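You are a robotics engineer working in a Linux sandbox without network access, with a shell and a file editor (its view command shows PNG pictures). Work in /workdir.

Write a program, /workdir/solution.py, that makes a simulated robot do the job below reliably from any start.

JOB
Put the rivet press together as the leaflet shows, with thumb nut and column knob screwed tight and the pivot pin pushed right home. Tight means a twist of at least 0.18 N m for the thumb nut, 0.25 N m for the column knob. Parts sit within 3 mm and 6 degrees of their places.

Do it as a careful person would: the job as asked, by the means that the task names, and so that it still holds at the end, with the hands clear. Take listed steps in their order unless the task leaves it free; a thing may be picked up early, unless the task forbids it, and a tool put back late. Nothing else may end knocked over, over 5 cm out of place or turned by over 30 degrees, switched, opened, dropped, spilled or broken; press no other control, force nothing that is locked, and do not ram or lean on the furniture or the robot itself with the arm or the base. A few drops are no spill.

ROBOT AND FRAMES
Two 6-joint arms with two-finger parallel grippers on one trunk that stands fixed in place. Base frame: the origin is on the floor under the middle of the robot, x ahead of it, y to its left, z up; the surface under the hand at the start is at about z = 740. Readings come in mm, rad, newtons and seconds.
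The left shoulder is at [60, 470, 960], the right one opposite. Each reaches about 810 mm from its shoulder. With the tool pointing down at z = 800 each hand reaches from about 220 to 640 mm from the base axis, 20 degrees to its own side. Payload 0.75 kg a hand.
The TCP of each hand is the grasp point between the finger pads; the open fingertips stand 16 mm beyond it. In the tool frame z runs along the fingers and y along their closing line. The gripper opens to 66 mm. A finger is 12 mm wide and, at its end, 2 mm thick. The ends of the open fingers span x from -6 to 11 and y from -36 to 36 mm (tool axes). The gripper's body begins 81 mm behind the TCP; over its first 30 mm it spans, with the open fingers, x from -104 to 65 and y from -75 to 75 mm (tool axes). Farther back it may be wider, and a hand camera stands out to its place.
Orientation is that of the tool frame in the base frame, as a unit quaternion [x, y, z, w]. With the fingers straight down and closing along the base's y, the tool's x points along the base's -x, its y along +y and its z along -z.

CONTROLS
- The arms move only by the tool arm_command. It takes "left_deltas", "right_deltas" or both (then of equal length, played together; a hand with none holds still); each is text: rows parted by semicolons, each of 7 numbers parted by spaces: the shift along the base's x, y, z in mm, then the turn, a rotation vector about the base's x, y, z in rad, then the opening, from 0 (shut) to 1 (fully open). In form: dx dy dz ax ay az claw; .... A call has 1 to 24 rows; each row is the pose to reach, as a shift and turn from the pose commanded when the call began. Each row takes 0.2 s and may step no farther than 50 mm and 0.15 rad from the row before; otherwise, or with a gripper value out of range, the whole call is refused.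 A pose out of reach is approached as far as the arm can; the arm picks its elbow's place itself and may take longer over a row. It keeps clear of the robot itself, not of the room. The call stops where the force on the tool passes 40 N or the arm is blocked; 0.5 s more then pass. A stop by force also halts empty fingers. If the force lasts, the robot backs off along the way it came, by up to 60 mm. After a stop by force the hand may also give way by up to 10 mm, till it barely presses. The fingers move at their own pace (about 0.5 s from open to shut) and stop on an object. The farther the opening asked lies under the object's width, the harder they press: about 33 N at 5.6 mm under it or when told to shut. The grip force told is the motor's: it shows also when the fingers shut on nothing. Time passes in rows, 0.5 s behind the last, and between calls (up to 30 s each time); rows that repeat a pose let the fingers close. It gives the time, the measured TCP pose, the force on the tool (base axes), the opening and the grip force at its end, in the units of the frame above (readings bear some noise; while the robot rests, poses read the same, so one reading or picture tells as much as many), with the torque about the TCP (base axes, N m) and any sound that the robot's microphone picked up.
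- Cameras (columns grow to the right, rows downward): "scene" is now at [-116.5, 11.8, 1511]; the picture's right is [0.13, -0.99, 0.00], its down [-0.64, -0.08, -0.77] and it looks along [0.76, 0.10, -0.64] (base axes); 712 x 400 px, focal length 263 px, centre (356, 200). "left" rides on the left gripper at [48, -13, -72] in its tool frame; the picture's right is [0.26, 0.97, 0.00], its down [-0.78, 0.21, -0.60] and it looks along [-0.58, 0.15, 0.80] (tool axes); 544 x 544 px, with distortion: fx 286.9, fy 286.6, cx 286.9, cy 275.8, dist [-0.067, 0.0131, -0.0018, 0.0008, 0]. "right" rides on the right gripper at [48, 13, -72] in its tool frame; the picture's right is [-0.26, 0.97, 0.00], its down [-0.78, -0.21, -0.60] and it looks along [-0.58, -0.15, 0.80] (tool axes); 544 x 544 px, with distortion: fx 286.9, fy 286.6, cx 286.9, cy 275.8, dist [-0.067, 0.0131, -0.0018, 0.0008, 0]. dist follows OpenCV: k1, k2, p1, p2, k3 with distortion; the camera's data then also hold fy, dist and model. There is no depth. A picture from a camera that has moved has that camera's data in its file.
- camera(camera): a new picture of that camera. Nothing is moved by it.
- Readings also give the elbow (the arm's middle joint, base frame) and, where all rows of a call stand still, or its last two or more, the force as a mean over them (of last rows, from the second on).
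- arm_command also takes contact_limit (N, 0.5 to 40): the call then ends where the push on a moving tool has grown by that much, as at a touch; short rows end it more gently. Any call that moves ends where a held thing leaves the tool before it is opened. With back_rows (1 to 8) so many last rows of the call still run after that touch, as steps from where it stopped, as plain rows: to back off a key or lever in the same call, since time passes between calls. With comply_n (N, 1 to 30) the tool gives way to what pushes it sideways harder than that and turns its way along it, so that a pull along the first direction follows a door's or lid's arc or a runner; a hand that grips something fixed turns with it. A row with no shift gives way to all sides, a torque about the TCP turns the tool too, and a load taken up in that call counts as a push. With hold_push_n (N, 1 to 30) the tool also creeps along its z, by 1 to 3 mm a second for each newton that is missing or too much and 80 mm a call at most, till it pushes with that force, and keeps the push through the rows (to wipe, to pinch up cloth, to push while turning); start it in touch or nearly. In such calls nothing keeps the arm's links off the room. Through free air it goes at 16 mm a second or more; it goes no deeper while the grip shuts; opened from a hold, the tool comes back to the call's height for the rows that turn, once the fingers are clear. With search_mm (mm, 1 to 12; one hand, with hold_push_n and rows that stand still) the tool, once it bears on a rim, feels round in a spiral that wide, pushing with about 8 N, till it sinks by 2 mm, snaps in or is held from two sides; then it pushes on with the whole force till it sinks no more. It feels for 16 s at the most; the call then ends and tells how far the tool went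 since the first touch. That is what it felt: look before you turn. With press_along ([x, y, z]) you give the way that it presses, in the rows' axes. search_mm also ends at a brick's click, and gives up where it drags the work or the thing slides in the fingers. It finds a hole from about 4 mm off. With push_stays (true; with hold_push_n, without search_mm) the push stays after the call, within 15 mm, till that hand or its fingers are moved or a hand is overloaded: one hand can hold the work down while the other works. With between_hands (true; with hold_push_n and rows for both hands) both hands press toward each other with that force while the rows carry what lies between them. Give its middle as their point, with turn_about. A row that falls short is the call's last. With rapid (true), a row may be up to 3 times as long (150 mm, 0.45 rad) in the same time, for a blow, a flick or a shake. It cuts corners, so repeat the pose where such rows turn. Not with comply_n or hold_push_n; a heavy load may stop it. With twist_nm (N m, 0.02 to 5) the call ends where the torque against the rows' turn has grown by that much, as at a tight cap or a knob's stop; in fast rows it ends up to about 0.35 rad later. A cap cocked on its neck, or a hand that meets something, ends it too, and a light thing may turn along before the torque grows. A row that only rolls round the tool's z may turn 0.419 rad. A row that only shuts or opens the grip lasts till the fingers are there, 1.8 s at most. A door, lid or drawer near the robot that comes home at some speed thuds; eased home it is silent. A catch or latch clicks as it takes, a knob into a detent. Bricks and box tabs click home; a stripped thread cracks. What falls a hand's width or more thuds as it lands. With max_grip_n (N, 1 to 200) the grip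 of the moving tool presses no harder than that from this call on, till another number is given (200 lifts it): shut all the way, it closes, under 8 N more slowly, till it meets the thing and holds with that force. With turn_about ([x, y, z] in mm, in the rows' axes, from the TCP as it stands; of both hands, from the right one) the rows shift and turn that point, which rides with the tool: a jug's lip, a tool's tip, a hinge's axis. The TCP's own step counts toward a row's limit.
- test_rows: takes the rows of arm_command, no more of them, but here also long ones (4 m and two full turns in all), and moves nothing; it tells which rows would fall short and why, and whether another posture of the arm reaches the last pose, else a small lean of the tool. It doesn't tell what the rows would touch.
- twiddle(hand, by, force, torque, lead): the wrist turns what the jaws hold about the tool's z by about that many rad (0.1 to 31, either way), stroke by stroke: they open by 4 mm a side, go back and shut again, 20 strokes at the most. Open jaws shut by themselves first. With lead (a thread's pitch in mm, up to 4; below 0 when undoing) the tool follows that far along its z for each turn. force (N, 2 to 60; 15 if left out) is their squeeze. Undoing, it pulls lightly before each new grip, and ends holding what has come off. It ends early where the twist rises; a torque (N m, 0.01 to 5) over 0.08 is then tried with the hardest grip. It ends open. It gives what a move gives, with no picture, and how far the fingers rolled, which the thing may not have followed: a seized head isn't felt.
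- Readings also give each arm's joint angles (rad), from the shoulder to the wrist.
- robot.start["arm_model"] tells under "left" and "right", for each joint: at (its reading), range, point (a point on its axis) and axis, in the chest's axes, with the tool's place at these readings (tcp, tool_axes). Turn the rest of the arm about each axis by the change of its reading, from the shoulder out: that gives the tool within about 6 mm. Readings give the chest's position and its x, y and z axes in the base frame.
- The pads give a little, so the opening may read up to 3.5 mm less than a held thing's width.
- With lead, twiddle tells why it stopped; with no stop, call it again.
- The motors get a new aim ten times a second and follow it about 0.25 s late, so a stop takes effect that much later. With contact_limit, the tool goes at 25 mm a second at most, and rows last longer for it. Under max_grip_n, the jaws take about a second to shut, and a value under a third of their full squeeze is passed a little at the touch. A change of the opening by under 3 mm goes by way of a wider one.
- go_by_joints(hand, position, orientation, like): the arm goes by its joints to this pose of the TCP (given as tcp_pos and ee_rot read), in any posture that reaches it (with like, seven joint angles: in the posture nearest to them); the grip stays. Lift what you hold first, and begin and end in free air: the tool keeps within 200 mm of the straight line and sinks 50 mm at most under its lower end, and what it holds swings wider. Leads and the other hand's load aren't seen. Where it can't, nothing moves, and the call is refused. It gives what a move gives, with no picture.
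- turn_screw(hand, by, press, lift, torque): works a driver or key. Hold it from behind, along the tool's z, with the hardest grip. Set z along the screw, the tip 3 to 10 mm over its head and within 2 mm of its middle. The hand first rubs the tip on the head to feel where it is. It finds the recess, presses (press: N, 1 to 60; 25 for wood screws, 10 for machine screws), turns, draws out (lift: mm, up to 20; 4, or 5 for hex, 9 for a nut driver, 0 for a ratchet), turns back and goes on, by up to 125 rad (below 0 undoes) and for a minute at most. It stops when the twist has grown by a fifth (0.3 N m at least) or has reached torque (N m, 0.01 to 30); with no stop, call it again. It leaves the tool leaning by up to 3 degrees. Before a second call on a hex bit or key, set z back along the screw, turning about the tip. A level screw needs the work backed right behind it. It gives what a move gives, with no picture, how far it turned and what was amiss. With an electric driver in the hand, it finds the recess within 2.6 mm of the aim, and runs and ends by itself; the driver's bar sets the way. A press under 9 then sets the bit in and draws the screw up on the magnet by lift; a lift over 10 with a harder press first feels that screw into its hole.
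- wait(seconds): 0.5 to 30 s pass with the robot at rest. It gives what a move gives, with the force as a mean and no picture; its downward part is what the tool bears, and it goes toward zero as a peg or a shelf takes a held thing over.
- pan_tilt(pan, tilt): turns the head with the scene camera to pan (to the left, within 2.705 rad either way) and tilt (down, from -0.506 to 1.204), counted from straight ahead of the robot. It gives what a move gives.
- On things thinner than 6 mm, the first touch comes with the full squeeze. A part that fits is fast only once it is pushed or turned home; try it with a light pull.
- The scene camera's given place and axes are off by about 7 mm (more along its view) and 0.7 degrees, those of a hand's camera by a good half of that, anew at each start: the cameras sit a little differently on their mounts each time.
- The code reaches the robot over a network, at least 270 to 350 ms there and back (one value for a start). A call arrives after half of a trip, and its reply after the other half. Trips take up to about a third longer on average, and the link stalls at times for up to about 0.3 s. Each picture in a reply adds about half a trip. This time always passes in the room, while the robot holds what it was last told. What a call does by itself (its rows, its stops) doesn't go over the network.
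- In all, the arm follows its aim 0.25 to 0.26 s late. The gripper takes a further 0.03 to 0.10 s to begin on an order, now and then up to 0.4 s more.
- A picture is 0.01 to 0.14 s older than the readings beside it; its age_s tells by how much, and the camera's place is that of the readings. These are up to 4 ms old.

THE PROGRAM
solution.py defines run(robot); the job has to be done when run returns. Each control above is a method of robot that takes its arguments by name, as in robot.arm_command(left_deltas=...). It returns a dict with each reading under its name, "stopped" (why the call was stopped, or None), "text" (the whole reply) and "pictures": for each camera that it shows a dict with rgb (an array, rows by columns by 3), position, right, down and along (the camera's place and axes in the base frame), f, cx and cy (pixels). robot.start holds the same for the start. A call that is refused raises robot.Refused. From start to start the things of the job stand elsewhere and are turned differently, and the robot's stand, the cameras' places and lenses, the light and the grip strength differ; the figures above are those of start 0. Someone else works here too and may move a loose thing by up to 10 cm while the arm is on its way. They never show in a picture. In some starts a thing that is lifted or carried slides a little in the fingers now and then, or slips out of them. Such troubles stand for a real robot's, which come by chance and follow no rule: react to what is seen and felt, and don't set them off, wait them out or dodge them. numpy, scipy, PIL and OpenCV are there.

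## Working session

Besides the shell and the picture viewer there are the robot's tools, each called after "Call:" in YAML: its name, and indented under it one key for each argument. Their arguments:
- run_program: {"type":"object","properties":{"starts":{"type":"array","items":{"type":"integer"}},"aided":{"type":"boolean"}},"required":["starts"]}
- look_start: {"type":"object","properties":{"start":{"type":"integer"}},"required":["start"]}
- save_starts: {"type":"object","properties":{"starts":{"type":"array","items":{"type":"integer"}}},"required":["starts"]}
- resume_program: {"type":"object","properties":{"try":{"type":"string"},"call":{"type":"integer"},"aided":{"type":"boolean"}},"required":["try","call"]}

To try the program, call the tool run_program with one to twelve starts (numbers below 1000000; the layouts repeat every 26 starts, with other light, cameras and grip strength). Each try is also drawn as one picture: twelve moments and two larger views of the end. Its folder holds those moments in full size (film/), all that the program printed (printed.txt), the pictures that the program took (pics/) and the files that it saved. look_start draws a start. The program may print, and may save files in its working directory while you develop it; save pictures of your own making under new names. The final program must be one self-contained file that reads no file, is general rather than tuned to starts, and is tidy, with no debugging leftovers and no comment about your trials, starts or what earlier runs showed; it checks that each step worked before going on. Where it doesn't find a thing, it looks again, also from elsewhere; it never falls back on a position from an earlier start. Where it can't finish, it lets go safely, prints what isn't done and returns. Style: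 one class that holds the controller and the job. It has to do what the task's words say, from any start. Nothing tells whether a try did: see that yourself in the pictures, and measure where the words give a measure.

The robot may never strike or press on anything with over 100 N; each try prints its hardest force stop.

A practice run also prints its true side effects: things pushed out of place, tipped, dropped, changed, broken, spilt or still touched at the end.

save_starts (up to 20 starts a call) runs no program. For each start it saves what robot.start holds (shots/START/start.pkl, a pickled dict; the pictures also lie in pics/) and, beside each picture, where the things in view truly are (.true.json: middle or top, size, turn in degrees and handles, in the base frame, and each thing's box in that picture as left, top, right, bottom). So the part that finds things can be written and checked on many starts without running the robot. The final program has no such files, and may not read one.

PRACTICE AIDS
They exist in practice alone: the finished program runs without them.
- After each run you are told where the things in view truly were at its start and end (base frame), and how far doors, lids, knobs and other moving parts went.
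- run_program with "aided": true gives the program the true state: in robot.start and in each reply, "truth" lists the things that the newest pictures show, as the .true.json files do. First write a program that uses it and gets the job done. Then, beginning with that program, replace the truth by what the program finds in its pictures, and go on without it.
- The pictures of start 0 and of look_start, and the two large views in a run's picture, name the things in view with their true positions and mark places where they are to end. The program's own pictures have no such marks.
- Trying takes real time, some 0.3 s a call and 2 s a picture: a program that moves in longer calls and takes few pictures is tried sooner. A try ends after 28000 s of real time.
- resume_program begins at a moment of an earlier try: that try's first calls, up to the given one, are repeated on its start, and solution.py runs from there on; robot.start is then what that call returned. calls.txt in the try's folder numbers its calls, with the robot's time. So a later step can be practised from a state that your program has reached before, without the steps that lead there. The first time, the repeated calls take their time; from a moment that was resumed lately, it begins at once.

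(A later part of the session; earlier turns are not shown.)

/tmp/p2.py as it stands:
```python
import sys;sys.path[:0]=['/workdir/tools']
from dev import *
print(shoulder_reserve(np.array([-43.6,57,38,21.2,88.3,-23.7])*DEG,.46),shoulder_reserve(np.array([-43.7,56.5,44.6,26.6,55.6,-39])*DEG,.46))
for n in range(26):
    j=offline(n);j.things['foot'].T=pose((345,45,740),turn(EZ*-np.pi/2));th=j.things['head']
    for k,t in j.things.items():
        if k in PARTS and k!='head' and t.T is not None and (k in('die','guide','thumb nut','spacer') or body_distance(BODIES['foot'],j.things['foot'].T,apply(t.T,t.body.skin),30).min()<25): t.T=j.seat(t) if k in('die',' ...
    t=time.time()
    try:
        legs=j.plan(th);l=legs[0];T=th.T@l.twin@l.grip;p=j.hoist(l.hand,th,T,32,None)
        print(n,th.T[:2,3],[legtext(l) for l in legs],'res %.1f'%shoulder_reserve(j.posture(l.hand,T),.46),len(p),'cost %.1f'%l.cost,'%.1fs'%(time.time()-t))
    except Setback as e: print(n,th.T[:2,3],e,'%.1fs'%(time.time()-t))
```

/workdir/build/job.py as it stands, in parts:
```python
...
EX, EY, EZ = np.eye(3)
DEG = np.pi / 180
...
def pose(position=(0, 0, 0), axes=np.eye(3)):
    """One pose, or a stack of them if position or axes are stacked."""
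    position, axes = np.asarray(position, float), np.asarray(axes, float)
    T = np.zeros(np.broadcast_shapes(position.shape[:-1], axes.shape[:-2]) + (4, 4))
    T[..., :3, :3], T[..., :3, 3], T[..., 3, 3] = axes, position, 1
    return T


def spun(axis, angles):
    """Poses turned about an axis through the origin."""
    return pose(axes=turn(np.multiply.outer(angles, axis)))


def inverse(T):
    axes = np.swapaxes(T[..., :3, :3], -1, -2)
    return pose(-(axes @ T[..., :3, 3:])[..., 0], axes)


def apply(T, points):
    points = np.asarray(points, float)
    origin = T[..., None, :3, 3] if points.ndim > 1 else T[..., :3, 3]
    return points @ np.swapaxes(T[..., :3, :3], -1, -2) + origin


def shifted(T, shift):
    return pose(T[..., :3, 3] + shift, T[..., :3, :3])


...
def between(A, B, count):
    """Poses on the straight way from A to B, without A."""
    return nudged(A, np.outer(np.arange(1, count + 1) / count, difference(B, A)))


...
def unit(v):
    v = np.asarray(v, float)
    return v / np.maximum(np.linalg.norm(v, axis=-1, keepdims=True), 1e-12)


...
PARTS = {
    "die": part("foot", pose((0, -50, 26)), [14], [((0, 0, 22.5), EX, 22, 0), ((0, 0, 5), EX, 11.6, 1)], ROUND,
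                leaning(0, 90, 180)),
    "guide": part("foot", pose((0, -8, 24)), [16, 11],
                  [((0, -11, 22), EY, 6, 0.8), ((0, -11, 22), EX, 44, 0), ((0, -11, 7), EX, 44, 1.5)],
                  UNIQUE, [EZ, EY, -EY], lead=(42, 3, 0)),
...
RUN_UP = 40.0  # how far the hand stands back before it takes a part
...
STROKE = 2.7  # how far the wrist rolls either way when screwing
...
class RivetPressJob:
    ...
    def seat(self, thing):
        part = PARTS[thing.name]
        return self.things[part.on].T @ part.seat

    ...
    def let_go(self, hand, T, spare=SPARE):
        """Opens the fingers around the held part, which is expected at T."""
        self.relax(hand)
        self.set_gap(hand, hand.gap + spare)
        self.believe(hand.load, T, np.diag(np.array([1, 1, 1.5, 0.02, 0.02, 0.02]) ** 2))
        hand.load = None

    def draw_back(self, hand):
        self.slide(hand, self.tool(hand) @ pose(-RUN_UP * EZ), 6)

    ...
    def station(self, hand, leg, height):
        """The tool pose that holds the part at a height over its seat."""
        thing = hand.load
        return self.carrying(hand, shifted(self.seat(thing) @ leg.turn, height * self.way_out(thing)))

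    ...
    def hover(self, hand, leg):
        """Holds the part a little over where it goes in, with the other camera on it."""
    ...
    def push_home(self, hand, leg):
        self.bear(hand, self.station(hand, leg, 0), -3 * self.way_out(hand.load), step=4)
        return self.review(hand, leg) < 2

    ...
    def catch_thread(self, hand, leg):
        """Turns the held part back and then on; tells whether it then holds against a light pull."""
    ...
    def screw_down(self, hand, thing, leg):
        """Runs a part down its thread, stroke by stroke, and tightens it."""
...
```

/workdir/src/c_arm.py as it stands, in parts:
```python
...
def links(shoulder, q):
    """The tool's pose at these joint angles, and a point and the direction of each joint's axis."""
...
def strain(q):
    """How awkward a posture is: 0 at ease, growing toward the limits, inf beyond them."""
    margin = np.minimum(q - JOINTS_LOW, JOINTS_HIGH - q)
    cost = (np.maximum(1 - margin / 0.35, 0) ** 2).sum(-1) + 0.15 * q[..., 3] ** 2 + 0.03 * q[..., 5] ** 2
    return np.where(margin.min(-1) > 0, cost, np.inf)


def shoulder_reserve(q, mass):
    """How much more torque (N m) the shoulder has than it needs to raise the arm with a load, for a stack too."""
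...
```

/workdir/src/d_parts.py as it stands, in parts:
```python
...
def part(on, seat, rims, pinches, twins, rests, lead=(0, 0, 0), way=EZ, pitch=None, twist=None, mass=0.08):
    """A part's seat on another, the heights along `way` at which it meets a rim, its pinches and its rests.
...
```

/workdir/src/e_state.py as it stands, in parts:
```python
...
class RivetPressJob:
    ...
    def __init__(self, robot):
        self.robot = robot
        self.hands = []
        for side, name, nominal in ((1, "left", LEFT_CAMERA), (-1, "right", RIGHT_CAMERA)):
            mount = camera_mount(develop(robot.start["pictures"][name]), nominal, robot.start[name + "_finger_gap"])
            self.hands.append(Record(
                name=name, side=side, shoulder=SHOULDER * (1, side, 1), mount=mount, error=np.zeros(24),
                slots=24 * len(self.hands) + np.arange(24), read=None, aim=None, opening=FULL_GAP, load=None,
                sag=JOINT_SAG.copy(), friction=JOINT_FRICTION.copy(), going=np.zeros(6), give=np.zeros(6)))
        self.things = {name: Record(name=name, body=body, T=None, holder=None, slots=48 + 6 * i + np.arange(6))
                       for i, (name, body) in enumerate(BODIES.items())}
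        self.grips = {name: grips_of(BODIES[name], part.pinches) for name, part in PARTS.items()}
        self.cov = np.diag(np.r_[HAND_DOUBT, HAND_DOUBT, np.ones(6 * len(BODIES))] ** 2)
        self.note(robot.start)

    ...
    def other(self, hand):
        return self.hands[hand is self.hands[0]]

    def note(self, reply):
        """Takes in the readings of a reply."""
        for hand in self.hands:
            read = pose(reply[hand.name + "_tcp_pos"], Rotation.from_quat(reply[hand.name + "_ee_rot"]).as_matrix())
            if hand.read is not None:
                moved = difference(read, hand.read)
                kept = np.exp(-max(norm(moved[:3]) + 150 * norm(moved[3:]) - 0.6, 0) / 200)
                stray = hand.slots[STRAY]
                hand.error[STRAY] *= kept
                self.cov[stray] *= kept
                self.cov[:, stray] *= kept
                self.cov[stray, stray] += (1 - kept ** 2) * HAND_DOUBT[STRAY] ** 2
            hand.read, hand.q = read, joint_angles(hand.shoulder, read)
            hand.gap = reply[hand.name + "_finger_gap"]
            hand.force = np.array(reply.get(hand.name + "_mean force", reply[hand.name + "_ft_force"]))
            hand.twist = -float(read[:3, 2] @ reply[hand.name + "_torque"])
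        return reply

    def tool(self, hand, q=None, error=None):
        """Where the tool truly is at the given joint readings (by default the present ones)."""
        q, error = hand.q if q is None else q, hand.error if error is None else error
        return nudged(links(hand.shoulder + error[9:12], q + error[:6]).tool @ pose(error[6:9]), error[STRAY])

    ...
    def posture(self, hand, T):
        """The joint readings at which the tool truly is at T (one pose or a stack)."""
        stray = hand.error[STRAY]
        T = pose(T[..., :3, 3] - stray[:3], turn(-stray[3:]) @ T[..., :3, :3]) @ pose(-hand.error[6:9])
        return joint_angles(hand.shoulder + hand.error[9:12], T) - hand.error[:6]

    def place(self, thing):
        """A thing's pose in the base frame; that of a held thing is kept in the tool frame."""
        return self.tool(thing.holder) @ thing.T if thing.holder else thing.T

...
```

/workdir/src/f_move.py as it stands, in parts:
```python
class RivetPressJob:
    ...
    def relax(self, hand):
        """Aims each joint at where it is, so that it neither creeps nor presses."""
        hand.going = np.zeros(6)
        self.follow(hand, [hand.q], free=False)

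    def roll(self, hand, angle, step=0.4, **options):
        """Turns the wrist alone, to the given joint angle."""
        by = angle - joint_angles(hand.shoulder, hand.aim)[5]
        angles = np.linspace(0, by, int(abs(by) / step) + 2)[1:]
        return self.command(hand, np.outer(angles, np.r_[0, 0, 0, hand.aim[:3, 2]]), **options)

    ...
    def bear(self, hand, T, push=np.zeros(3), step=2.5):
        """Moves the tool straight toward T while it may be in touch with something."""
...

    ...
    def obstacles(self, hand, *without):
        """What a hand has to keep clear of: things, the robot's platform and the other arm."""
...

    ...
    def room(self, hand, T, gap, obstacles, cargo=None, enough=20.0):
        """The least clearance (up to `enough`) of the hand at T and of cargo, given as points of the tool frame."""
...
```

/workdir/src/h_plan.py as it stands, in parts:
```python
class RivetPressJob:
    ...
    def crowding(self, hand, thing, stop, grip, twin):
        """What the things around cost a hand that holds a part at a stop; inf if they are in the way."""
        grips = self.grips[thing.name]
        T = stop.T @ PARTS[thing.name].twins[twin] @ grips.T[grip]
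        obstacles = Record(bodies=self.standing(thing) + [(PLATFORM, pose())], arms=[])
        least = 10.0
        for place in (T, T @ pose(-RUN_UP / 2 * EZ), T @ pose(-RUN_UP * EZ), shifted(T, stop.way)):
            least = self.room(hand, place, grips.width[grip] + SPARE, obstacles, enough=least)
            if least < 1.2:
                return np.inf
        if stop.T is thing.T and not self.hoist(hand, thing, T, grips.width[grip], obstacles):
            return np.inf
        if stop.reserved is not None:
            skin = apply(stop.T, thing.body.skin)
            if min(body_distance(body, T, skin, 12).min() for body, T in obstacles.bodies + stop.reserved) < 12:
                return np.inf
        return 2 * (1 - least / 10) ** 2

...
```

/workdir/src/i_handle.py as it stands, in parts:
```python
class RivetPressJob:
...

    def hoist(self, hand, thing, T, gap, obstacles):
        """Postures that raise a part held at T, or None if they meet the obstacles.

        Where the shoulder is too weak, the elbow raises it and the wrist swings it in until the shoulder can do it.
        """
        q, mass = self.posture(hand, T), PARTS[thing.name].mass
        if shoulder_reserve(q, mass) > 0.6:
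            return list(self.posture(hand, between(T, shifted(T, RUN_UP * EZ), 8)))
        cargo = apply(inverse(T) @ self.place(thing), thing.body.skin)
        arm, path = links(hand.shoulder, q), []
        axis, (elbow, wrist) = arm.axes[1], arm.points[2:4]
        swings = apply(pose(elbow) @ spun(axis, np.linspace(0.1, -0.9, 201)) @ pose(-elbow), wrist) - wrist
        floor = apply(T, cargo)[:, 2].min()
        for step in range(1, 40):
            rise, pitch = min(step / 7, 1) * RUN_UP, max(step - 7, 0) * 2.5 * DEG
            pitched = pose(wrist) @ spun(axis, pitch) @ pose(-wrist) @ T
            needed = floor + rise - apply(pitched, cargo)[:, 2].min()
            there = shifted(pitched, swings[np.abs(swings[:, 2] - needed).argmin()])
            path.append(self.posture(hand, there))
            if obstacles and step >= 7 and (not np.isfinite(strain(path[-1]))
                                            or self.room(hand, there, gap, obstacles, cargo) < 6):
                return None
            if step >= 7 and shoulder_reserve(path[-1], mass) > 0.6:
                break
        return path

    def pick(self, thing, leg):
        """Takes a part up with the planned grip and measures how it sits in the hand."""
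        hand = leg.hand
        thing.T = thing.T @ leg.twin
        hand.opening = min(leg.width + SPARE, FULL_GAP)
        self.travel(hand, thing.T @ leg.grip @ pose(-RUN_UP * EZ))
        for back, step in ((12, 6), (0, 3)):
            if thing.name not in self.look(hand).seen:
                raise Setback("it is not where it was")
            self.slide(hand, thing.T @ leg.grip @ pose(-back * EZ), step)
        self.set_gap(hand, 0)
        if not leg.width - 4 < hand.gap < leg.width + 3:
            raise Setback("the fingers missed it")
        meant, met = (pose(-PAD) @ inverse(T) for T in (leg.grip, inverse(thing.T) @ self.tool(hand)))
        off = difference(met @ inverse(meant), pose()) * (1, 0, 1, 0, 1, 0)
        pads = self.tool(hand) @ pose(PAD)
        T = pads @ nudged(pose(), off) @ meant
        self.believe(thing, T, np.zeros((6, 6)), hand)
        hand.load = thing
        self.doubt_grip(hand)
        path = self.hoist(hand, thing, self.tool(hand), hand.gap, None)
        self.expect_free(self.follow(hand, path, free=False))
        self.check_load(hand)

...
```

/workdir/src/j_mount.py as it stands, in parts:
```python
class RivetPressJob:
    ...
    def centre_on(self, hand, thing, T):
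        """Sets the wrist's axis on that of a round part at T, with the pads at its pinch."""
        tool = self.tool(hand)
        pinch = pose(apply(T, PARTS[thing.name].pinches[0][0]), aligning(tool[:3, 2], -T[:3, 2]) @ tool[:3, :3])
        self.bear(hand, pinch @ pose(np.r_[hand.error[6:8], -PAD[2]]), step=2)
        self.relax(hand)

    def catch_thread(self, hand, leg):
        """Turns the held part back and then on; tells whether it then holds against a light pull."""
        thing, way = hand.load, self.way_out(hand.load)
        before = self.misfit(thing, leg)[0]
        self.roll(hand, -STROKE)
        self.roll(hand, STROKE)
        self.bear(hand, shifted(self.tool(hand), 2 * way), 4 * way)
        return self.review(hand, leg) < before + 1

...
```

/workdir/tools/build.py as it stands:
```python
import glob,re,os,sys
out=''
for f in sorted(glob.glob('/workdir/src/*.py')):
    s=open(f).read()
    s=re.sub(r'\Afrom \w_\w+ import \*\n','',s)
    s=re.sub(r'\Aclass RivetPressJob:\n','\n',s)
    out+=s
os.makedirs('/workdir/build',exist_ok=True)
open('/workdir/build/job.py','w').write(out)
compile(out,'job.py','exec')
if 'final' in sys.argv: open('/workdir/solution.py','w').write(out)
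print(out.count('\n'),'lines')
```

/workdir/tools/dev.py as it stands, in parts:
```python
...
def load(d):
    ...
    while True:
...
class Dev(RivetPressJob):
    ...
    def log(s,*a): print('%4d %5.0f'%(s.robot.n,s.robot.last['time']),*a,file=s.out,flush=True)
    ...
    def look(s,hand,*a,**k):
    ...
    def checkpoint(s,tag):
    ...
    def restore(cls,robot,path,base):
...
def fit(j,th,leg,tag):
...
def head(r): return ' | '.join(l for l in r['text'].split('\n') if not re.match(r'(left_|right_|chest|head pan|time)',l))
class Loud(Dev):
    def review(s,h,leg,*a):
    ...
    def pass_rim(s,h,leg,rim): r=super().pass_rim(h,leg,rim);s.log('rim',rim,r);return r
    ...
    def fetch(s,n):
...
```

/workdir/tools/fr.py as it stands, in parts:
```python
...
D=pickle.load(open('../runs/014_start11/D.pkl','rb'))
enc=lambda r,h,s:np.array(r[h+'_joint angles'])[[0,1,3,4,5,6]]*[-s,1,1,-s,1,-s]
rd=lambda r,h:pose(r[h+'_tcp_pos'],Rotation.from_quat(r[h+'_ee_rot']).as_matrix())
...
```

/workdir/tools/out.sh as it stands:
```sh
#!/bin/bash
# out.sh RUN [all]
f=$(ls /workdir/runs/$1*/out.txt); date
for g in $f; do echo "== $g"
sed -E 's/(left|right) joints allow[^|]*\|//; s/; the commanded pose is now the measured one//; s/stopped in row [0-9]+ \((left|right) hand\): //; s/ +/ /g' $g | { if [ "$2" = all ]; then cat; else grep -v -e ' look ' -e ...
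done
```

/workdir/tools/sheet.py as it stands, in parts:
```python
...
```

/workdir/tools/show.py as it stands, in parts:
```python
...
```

```bash
cd /workdir; python3 - <<'E'
s=open('src/i_handle.py').read()
a=s.index('    def hoist(');b=s.index('    def pick(')
s=s[:a]+'''    def hoist(self, hand, thing, T, gap, obstacles):
        """Postures that raise a part held at T, and whether they are clear of the obstacles.

        Where the shoulder is too weak for that, the part is first slid nearer as far as there is room. Then the
        elbow raises it, and the wrist swings it in until the shoulder can take over.
        """
        def weak(there):
            return shoulder_reserve(self.posture(hand, there), PARTS[thing.name].mass) < 0.5

        cargo, poses = apply(inverse(T) @ self.place(thing), thing.body.skin), [T]
        step = 6 * unit((hand.shoulder - T[:3, 3]) * (1, 1, 0))
        while weak(poses[-1]) and self.room(hand, shifted(poses[-1], step + 6 * EZ), gap, obstacles, cargo) > 4.5:
            poses.append(shifted(poses[-1], step))
        T = poses[-1]
        if not weak(T):
            return self.posture(hand, np.vstack([poses, between(T, shifted(T, RUN_UP * EZ), 8)])), True
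        arm = links(hand.shoulder, self.posture(hand, T))
        axis, (elbow, wrist) = arm.axes[1], arm.points[2:4]
        swings = apply(pose(elbow) @ spun(axis, np.linspace(0.1, -0.9, 201)) @ pose(-elbow), wrist) - wrist
        clear = True
        for k in range(1, 30):
            pitched = pose(wrist) @ spun(axis, max(k - 7, 0) * 2.5 * DEG) @ pose(-wrist) @ T
            rise = min(k / 7, 1) * RUN_UP + apply(T, cargo)[:, 2].min() - apply(pitched, cargo)[:, 2].min()
            poses.append(shifted(pitched, swings[np.abs(swings[:, 2] - rise).argmin()]))
            if k >= 7:
                clear = clear and self.room(hand, poses[-1], gap, obstacles, cargo) > 6
                if not weak(poses[-1]):
                    break
        path = self.posture(hand, np.array(poses))
        return path, clear and not weak(poses[-1]) and np.isfinite(strain(path)).all()

'''+s[b:]
s=s.replace('''        path = self.hoist(hand, thing, self.tool(hand), hand.gap, None)
''','''        path, _ = self.hoist(hand, thing, self.tool(hand), hand.gap, self.obstacles(hand))
''')
open('src/i_handle.py','w').write(s)
s=open('src/h_plan.py').read()
s=s.replace("not self.hoist(hand, thing, T, grips.width[grip], obstacles):","not self.hoist(hand, thing, T, grips.width[grip], obstacles)[1]:")
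open('src/h_plan.py','w').write(s)
E
python3 tools/build.py; sed -i 's/p=j.hoist(l.hand,th,T,32,None)/p=j.hoist(l.hand,th,T,32,Record(bodies=j.standing(th),arms=[]))[0]/; s/len(p),/len(p),(p[-1]-p[0])[1:5]\/DEG,/' /tmp/p2.py; python3 /tmp/p2.py | awk 'NR>1'
```

```text
1459 lines
0 [443. -82.] ['r w32 ->(348,45) up0 tilt30'] res 1.3 9 [-3.9 -1.1  1.6  4.1] cost 3.8 0.0s
1 [ 319.4 -103.8] ['r w33 ->(348,45) up0 tilt70'] res 1.4 9 [-4.  -0.5 -0.2  4.4] cost 5.1 0.0s
2 [ 545. -235.] ['r w32 ->(348,45) up0 tilt20'] res 1.9 9 [-4.1 -1.5  1.7  5.4] cost 3.9 0.0s
3 [ 604. -200.] ['r w32 ->(348,45) up0 tilt30'] res 0.6 9 [-3.8 -1.3  2.5  4.5] cost 4.1 0.0s
4 [677. 141.] ['l w33 ->(348,45) up0 tilt60'] res -1.0 40 [-12.6   0.6 -35.2  41.3] cost 7.2 0.1s
5 [ 551. -165.] ['r w32 ->(348,45) up0 tilt30'] res 1.2 9 [-4.  -1.2  3.2  4.5] cost 3.9 0.0s
6 [550. -55.] ['r w32 ->(320,-350) up0 tilt40', 'r w32 ->(348,45) up0 tilt30'] res -0.0 14 [-9.6 10.3 -0.8 -0.2] cost 7.5 0.2s
7 [ 579. -206.] ['r w32 ->(348,45) up0 tilt30'] res 1.1 9 [-4.  -1.2  3.2  4.6] cost 3.9 0.0s
8 [ 453. -169.] ['r w32 ->(348,45) up0 tilt20'] res 2.6 9 [-4.6 -1.2  2.7  5.4] cost 3.8 0.0s
9 [ 371. -302.] ['r w32 ->(348,45) up0 tilt30'] res 4.6 9 [-5.7 -0.9  2.4  5.4] cost 3.7 0.0s
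10 [607.  81.] ['l w33 ->(348,45) up0 tilt40'] res -0.6 19 [-15.9  23.2   7.5  -5.4] cost 5.4 0.0s
11 [354. -34.] ['l w32 ->(348,45) up0 tilt20'] res 0.6 9 [-3.6 -1.5  0.8  5. ] cost 3.4 0.0s
12 [ 563. -159.] ['r w32 ->(295,-350) up0 tilt20', 'r w32 ->(348,45) up0 tilt30'] res 0.5 10 [-4.6  0.5  0.5  4. ] cost 7.0 0.2s
13 [ 584. -183.] ['r w32 ->(348,45) up0 tilt30'] res 1.0 9 [-4.1 -1.2  1.7  5.2] cost 4.1 0.0s
14 [ 324. -111.] ['r w32 ->(348,45) up0 tilt30'] res 3.3 9 [-5.1 -0.9 -3.4  4.5] cost 3.7 0.0s
15 [520. -89.] ['r w32 ->(348,45) up0 tilt40'] res 0.8 9 [-4.2 -0.6  3.1  3.2] cost 4.1 0.0s
16 [534. -90.] ['r w32 ->(348,45) up0 tilt40'] res 0.6 9 [-4.1 -0.6  3.2  3.2] cost 4.2 0.0s
17 [ 609. -122.] ['r w32 ->(348,45) up0 tilt30'] res -0.1 15 [-10.9  12.6  -0.8  -1.6] cost 4.5 0.0s
18 [ 626. -452.] ['r w33 ->(348,45) up0 tilt30'] res 0.3 11 [-6.5  4.7  0.3  1.6] cost 5.0 0.0s
19 [ 506. -165.] ['r w33 ->(348,45) up0 tilt10'] res 0.5 9 [-2.4 -3.   0.   5.4] cost 5.6 0.0s
20 [324. -19.] ['l w32 ->(348,45) up0 tilt10'] res 0.9 9 [-3.3 -1.8  0.4  5.1] cost 3.0 0.0s
21 [ 416. -118.] ['r w32 ->(348,45) up0 tilt30'] res 2.7 9 [-5.  -0.9  5.6  4.4] cost 3.8 0.0s
22 [521.   9.] ['r w33 ->(395,-400) up0 tilt40', 'r w32 ->(348,45) up0 tilt40'] res -0.7 28 [ -1.6 -12.5 -11.4  53.3] cost 9.3 0.4s
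23 [ 757. -341.] ['r w33 ->(348,45) up0 tilt40'] res -1.2 24 [-23.5  38.5 -11.3 -13.8] cost 6.1 0.1s
24 [545.  15.] ['r w33 ->(348,45) up0 tilt40'] res -0.8 28 [-8.6 -1.3 -7.3 39.9] cost 6.1 0.5s
25 [ 545. -185.] ['r w32 ->(348,45) up0 tilt30'] res 1.5 9 [-4.2 -1.2  3.9  4.6] cost 3.7 0.0s
```

```bash
cd /workdir; cat > solution.py <<'E'
import sys;sys.path[:0]=['/workdir/tools']
from dev import *
def run(robot):
    j=Loud.restore(robot,'/workdir/runs/029_start10/cp_spacer_done.pkl',198)
    try:
        for n in('head','knob','spring','ram'):
            th=j.things[n];leg=j.fetch(n);h=leg.hand;part=PARTS[n]
            j.hover(h,leg);j.review(h,leg,.3);j.checkpoint(n)
            for rim in part.rims:
                for k in range(3):
                    if n=='spring' or j.pass_rim(h,leg,rim): break
                    j.bear(h,j.station(h,leg,rim+8));j.review(h,leg,.3)
                else: return
            if part.twist:
                j.log('thread',j.catch_thread(h,leg));j.screw_down(h,th,leg)
            else:
                j.log('home',j.push_home(h,leg));j.let_go(h,j.seat(th)@leg.turn)
            j.draw_back(h);j.look(h);j.look(j.other(h));fit(j,th,leg,'done');j.checkpoint(n+'_done')
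    except Exception: j.log(traceback.format_exc());j.checkpoint("fail")
E
```

```text
(no output)
```

Call:
resume_program:
  try: "029_start10"
  call: 198
  aided: true

```text
start 10: the program ran to its end; ended at 585 s after 62 calls; force stops 0; side effects: none; picture: runs/031_start10/film.png
truly, at the start (base frame, mm): press foot middle [392.0, 72.0, 805.0], turned -117.0 degrees; brass die middle [408.0, 409.0, 754.0], turned 76.0 degrees; edge guide middle [383.0, 278.0, 756.0], turned -150.0 degrees; column spacer middle [467.0, 459.0, 781.0], turned -45.0 degrees; press head middle [607.0, 81.0, 784.0], turned -12.0 degrees; return spring middle [543.0, -99.0, 762.0], turned 127.0 degrees; press ram middle [496.0, -362.0, 785.0], turned -4.0 degrees; press lever middle [543.0, -245.0, 785.0], turned -90.0 degrees; pivot pin middle [478.0, -159.0, 765.0], turned 156.0 degrees; thumb nut middle [512.0, 250.0, 767.0], turned 138.0 degrees; column knob middle [569.0, 365.0, 764.0], turned 52.0 degrees; die board middle [554.0, 352.0, 750.0], turned -91.0 degrees; ram board middle [543.0, -170.0, 759.0], turned -90.0 degrees; leaflet middle [802.0, 151.0, 873.0], turned -89.0 degrees
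truly, at the end (base frame, mm): press foot middle [392.0, 72.0, 805.0], turned -116.0 degrees; brass die middle [347.0, 94.0, 780.0], turned 34.0 degrees; edge guide middle [385.0, 76.0, 780.0], turned -116.0 degrees; column spacer middle [441.0, 47.0, 796.0], turned -26.0 degrees; press head middle [393.0, 72.0, 871.0], turned -116.0 degrees; return spring middle [543.0, -99.0, 762.0], turned 127.0 degrees; press ram middle [496.0, -362.0, 785.0], turned -4.0 degrees; press lever middle [543.0, -245.0, 785.0], turned -90.0 degrees; pivot pin middle [478.0, -159.0, 765.0], turned 156.0 degrees; thumb nut middle [369.0, 37.0, 790.0], turned -16.0 degrees; column knob middle [442.0, 47.0, 883.0], turned -56.0 degrees; ram board middle [543.0, -170.0, 759.0], turned -90.0 degrees; die board middle [554.0, 352.0, 750.0], turned -91.0 degrees; leaflet middle [802.0, 151.0, 873.0], turned -89.0 degrees
```

```bash
cd /workdir; tools/out.sh 031
```

```text
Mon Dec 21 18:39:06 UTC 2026
== /workdir/runs/031_start10/out.txt
 1 446 PICK head l w33 ->(394,71) up0 tilt40
 11 470 gap 32.7 inhand [-1.9 -1.1 -0.5 | 0.2 0.3 0.3] F [-0.3 0.1 -7.3]
 15 486 watch from [ -13.4 -147.5 85.3] 7.4s
 17 486 (37.8 [ 0.1 1.3 -0. ]) true (863.0, 1) h 36.7 miss [-0.8 1.4 -0. ] turn [0.9 0.3 0.2] F [-0.6 1.1 -3.8] gap 32.7
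 17 486 CHECKPOINT head call 215
 21 495 (23.2 [-0.5 1.3 -0. ]) true (850.0, 2) h 24.0 miss [-0.5 0.9 -0. ] turn [-1. 0.4 0.1] F [ 1.1 -2.1 -5.6] gap 32.7
 21 495 rim 28 True
 24 500 (1.6 [-0.2 0.5 -0. ]) true (827.0, 1) h 1.4 miss [-0.3 0.1 -0. ] turn [-0.3 -0.4 -0.6] F [0.4 1.1 1.8] gap 32.7
 24 500 home True
 29 506 done h 1.4 miss [ 0. 0.3 -0. ] turn [-0.5 -1.6 0.1] F gap 
 29 506 CHECKPOINT head_done call 227
 30 512 PICK knob l w37 ->(441,47) up0 tilt0
 39 529 gap 36.5 inhand [-1.2 -1.3 1.0 | -1.3 0.1 0.1] F [-0.3 0.4 -2.6]
 44 552 watch from [-243.9 -53.8 76.6] 22.8s
 46 552 (23.1 [-2.6 -3.1 0. ]) true (881.0, 0) h 22.6 miss [-2.5 -3.4 0. ] turn [ 0.3 0.4 -0.6] F [ 2.8 -3.2 -0.7] gap 36.5
 46 552 CHECKPOINT knob call 244
 50 562 (11.2 [-1. 0.8 -0. ]) true (870.0, 0) h 11.1 miss [-0.9 1. -0. ] turn [ 0.8 -0. -0.1] F [ 4.4 -4.5 0.2] gap 36.5
 50 562 rim 10 False
 53 565 (20.9 [ 0.4 -1.9 0. ]) true (879.0, 1) h 20.9 miss [ 0.4 -2. 0. ] turn [-0.5 -0. -0. ] F [ 6.9 -8.4 -0.3] gap 36.5
 57 574 (8.9 [ 0.3 -0.1 0. ]) true (868.0, 0) h 8.7 miss [ 0.4 -0.1 0. ] turn [0.3 0. 0.3] F [-1.3 4.1 1.5] gap 36.5
 57 574 rim 10 True
 59 580 STOP the held thing left the tool
 62 585 Traceback (most recent call last):
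 File "solution.py", line 15, in run
 j.log('thread',j.catch_thread(h,leg));j.screw_down(h,th,leg)
 ~~~~~~~~~~~~~~^^^^^^^
 File "/workdir/build/job.py", line 1429, in catch_thread
 return self.review(hand, leg) < before + 1
 ~~~~~~~~~~~^^^^^^^^^^^
 File "/workdir/tools/dev.py", line 115, in review
 b=s.misfit(h.load,leg);r=super().review(h,leg,*a);t=s.robot.truth.get(h.load.name);fit(s,h.load,leg,'(%.1f %s) true %s'%(b[0],b[1],t and (t['foot_top_z'][0],t['tilt'])));return r
 ~~~~~~~~~~~~~~^^^^^^^^^^
 File "/workdir/build/job.py", line 1378, in review
 self.check_load(hand)
 ~~~~~~~~~~~~~~~^^^^^^
 File "/workdir/build/job.py", line 1313, in check_load
 raise Setback("it is not in the hand")
job.Setback: it is not in the hand

 62 585 CHECKPOINT fail call 260
```

```bash
cd /workdir; cat > tools/rows.py <<'E'
import sys;sys.path[:0]=['/workdir/tools']
from dev import *
L=load(glob.glob('/workdir/runs/%s*'%sys.argv[1])[0]);a,b=int(sys.argv[2]),int(sys.argv[3])
for i,(n,k,r) in list(enumerate(L))[a:b+1]:
    if 'time' in r and n!='start':
        h=k.get('hand') or ('left' if 'left_deltas' in k else 'right');rows=k.get(h+'_deltas',';').split(';')
        print(i,n[:5],h[0],len(rows),np.array(rows[-1].split(),float),r[h+'_tcp_pos'],'q6',r[h+'_joint angles'][6],'F',r[h+'_ft_force'],r[h+'_torque'][2],'gap',r[h+'_finger_gap'],re.sub(r'.*joints allow[^|]*\|?','',head(r))[:90])
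    else: print(i,n,k)
E
python3 tools/rows.py 031 54 62; python3 tools/show.py 031 out knob 110 2 4 39 56 57 62
```

```text
54 arm_c l 5 [  1.3   1.8 -10.9   0.   -0.    0.    0. ] [443.8, 46.9, 911.6] q6 -1.468 F [2.1, -3.4, 0.3] -0.02 gap 36.5 
55 arm_c l 24 [ -7.2  -0.5 -29.1   0.    0.   -0.    0. ] [442.3, 46.9, 905.5] q6 -1.463 F [-1.3, 4.1, 1.5] -0.04 gap 36.5 
56 camera {'camera': 'left'}
57 camera {'camera': 'right'}
58 arm_c l 11 [-0.  -0.  -0.  -0.2 -0.1  4.2  0. ] [420.4, 32.9, 900.9] q6 1.768 F [-3.3, 5.2, -0.9] 0.01 gap 0.0  stopped in row 11 (left hand): the held thing left the tool; the commanded pose is now th
59 go_by l 2 [] [420.5, 32.8, 901.2] q6 1.765 F [-4.9, 5.3, -1.7] 0.0 gap 0.0 
60 arm_c l 12 [ 0.   0.   0.   0.2  0.  -4.5  0. ] [419.8, 30.9, 901.2] q6 -2.686 F [3.6, -5.0, 0.4] -0.02 gap 0.0 
61 arm_c l 2 [ 0.3 -3.1 10.4 -0.  -0.   0.   0. ] [421.6, 29.2, 910.1] q6 -2.688 F [-4.0, 4.5, -1.5] -0.02 gap 0.0 
62 camera {'camera': 'left'}
```

View /workdir/v/out.png

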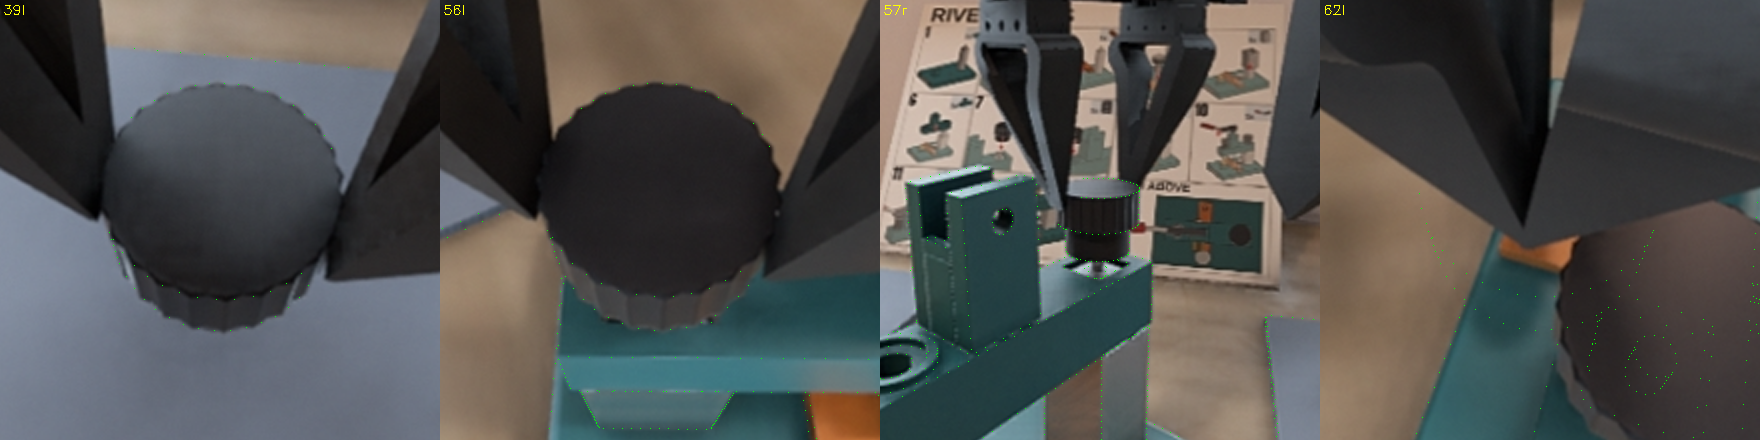

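```bash
cd /workdir; python3 - <<'E'
import sys;sys.path[:0]=['/workdir/tools']
from dev import *
L=load('runs/031_start10')
for i in(39,46,50,53,56,57,58,59,60,62):
    print(i,[(t['centre'],t['yaw'],t['tilt']) for t in L[i][2].get('truth',[]) if t['name']=='column knob'])
d=pickle.load(open('runs/031_start10/cp_fail.pkl','rb'));h=d['hands'][0];print(h.error[6:9],d['things']['knob'].T[:3,3])
d=pickle.load(open('runs/031_start10/cp_knob.pkl','rb'));h=d['hands'][0];print(h.error[6:9],d['things']['knob'].T[:3,3],h.sag*1e3,h.friction*1e3)
E
```

```text
39 [([569.0, 363.0, 801.0], 52.0, 0)]
46 [([438.0, 44.0, 897.0], -71.0, 0)]
50 [([440.0, 48.0, 885.0], -71.0, 0)]
53 [([441.0, 46.0, 895.0], -71.0, 1)]
56 [([441.0, 47.0, 883.0], -70.0, 0)]
57 [([441.0, 47.0, 883.0], -70.0, 0)]
58 [([441.0, 47.0, 883.0], -98.0, 0)]
59 [([441.0, 47.0, 883.0], -98.0, 0)]
60 [([442.0, 47.0, 883.0], -56.0, 0)]
62 [([442.0, 47.0, 883.0], -56.0, 0)]
[-2.1  1.2  5.4] [ 1.7 -1.6 33.2]
[-2.1  1.2  5.4] [ 1.6 -1.4 33. ] [ -0.8 -27.   -8.9   1.1  -1.1  -2.8] [ 3.  19.4  8.2  4.5  5.2  2.4]
```

```bash
cd /workdir
python3 - <<'E'
s=open('src/j_mount.py').read()
s=s.replace('''        """Turns the held part back and then on; tells''','''        """Gives the held part its first turn; tells''').replace('''        self.roll(hand, -STROKE)
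        self.roll(hand, STROKE)
''','''        self.relax(hand)
        self.roll(hand, STROKE)
''')
open('src/j_mount.py','w').write(s)
s=open('solution.py').read()
s=s.replace("029_start10/cp_spacer_done.pkl',198","031_start10/cp_knob.pkl',244").replace("('head','knob','spring','ram')","('knob','spring','ram')")
s=s.replace("""            th=j.things[n];leg=j.fetch(n);h=leg.hand;part=PARTS[n]
            j.hover(h,leg);j.review(h,leg,.3);j.checkpoint(n)
""","""            th=j.things[n];leg=j.leg if n=='knob' else j.fetch(n);h=leg.hand;part=PARTS[n]
            if n!='knob': j.hover(h,leg);j.review(h,leg,.3);j.checkpoint(n)
""").replace("j.log('thread',","j.relax(h);j.bear(h,shifted(j.tool(h),2*EZ),4*EZ);j.review(h,leg);j.log('again',j.pass_rim(h,leg,rim));j.log('thread',")
open('solution.py','w').write(s)
E
python3 tools/build.py
```

```text
1459 lines
```

Call:
resume_program:
  try: "031_start10"
  call: 244
  aided: true

```text
start 10: the program ran to its end; ended at 620 s after 37 calls; force stops 0; side effects: none; picture: runs/032_start10/film.png
truly, at the start (base frame, mm): press foot middle [392.0, 72.0, 805.0], turned -117.0 degrees; brass die middle [408.0, 409.0, 754.0], turned 76.0 degrees; edge guide middle [383.0, 278.0, 756.0], turned -150.0 degrees; column spacer middle [467.0, 459.0, 781.0], turned -45.0 degrees; press head middle [607.0, 81.0, 784.0], turned -12.0 degrees; return spring middle [543.0, -99.0, 762.0], turned 127.0 degrees; press ram middle [496.0, -362.0, 785.0], turned -4.0 degrees; press lever middle [543.0, -245.0, 785.0], turned -90.0 degrees; pivot pin middle [478.0, -159.0, 765.0], turned 156.0 degrees; thumb nut middle [512.0, 250.0, 767.0], turned 138.0 degrees; column knob middle [569.0, 365.0, 764.0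], turned 52.0 degrees; die board middle [554.0, 352.0, 750.0], turned -91.0 degrees; ram board middle [543.0, -170.0, 759.0], turned -90.0 degrees; leaflet middle [802.0, 151.0, 873.0], turned -89.0 degrees
truly, at the end (base frame, mm): press foot middle [392.0, 72.0, 805.0], turned -117.0 degrees; brass die middle [347.0, 95.0, 780.0], turned 34.0 degrees; edge guide middle [385.0, 76.0, 780.0], turned -116.0 degrees; column spacer middle [441.0, 47.0, 796.0], turned -27.0 degrees; press head middle [393.0, 72.0, 871.0], turned -117.0 degrees; return spring middle [543.0, -99.0, 762.0], turned 127.0 degrees; press ram middle [496.0, -362.0, 785.0], turned -4.0 degrees; press lever middle [543.0, -245.0, 785.0], turned -90.0 degrees; pivot pin middle [478.0, -159.0, 765.0], turned 158.0 degrees; thumb nut middle [369.0, 37.0, 790.0], turned -16.0 degrees; column knob middle [624.0, -32.0, 760.0], turned -78.0 degrees; ram board middle [543.0, -170.0, 759.0], turned -90.0 degrees; die board middle [554.0, 352.0, 750.0], turned -91.0 degrees; leaflet middle [802.0, 151.0, 873.0], turned -89.0 degrees
```

```bash
cd /workdir; tools/out.sh 032
```

```text
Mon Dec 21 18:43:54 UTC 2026
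== /workdir/runs/032_start10/out.txt
 4 561 (12.1 [ 2.3 2.6 -0. ]) true (869.0, 3) h 11.0 miss [ 2.2 2.7 -0. ] turn [-1.6 1.7 0.2] F [-0.3 1.6 7.5] gap 36.2
 4 561 rim 10 False
 7 565 (17.5 [-0.5 0.3 -0. ]) true (876.0, 0) h 17.4 miss [-0.5 0.5 -0. ] turn [0.4 0.3 0.1] F [-4.7 7.1 -2.6] gap 36.2
 11 574 (11.6 [-2.7 1. -0. ]) true (870.0, 1) h 11.4 miss [-2.7 1.1 -0. ] turn [ 0.9 0.3 -0. ] F [ 0. 0.7 -1.8] gap 36.2
 11 574 rim 10 False
 14 578 (19.1 [ 1.2 -2.5 0. ]) true (879.0, 2) h 20.2 miss [ 2.1 -3.8 0. ] turn [-1.1 -0.5 -0.1] F [ 3.2 -3.5 -2.1] gap 36.2
 18 587 (9.7 [ 1.2 -1. 0. ]) true (868.0, 0) h 8.8 miss [ 0. -0.3 0. ] turn [0.4 0.4 0. ] F [ 5.4 -6.3 10.6] gap 36.2
 18 587 rim 10 True
 22 591 (14.5 [ 0.9 -1.8 0. ]) true (874.0, 0) h 14.8 miss [ 1. -1.6 0. ] turn [-0.1 0.5 0.1] F [-3.5 3.7 -2.5] gap 36.2
 26 600 (10.4 [-0. -0.1 0. ]) true (869.0, 0) h 9.8 miss [-0.5 -0.1 0. ] turn [-0.1 0.6 0. ] F [ 6.8 -10.1 -0.6] gap 36.8
 26 600 rim 10 False
 26 600 again False
 31 606 (17.5 [ 3.2 -1.3 0. ]) true (875.0, 4) h 17.7 miss [ 3.5 -1.7 0. ] turn [ 4.8 0.9 -71. ] F [-1. 1.5 -1.9] gap 36.8
 31 606 thread False
 37 620 Traceback (most recent call last):
 File "solution.py", line 15, in run
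 j.relax(h);j.bear(h,shifted(j.tool(h),2*EZ),4*EZ);j.review(h,leg);j.log('again',j.pass_rim(h,leg,rim));j.log('thread',j.catch_thread(h,leg));j.screw_down(h,th,leg)
 ~~~~~~~~~~~~^^^^^^^^^^
 File "/workdir/build/job.py", line 1443, in screw_down
 raise Setback("the fingers lost it")
job.Setback: the fingers lost it

 37 620 CHECKPOINT fail call 281
```

```bash
cd /workdir && ls && ls src tools runs && wc -l src/*.py
```

```text
build
pics
runs
shots
solution.py
src
start0
tools
v
runs:
002_start1
004_start1
005_start1
006_start24
007_start10
007_start20
007_start8
008_start20
009_start9
010_start15
011_start15
012_start15
013_start11
014_start11
015_start10
016_start10
017_start10
018_start10
019_start10
020_start10
021_start10
022_start10
023_start10
024_start10
025_start10
026_start10
027_start10
028_start10
029_start10
030_start10
031_start10
032_start10

src:
__pycache__
a_geom.py
b_see.py
c_arm.py
d_parts.py
e_state.py
f_move.py
g_view.py
h_plan.py
i_handle.py
j_mount.py

tools:
__pycache__
build.py
dev.py
dimfit.py
ex.py
fr.py
jl.py
kin.py
lay.py
old
out.sh
rows.py
sheet.py
show.py
torq.py
truths.py
  279 src/a_geom.py
  203 src/b_see.py
  136 src/c_arm.py
  116 src/d_parts.py
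  151 src/e_state.py
  212 src/f_move.py
   33 src/g_view.py
  121 src/h_plan.py
   89 src/i_handle.py
  123 src/j_mount.py
 1463 total
```

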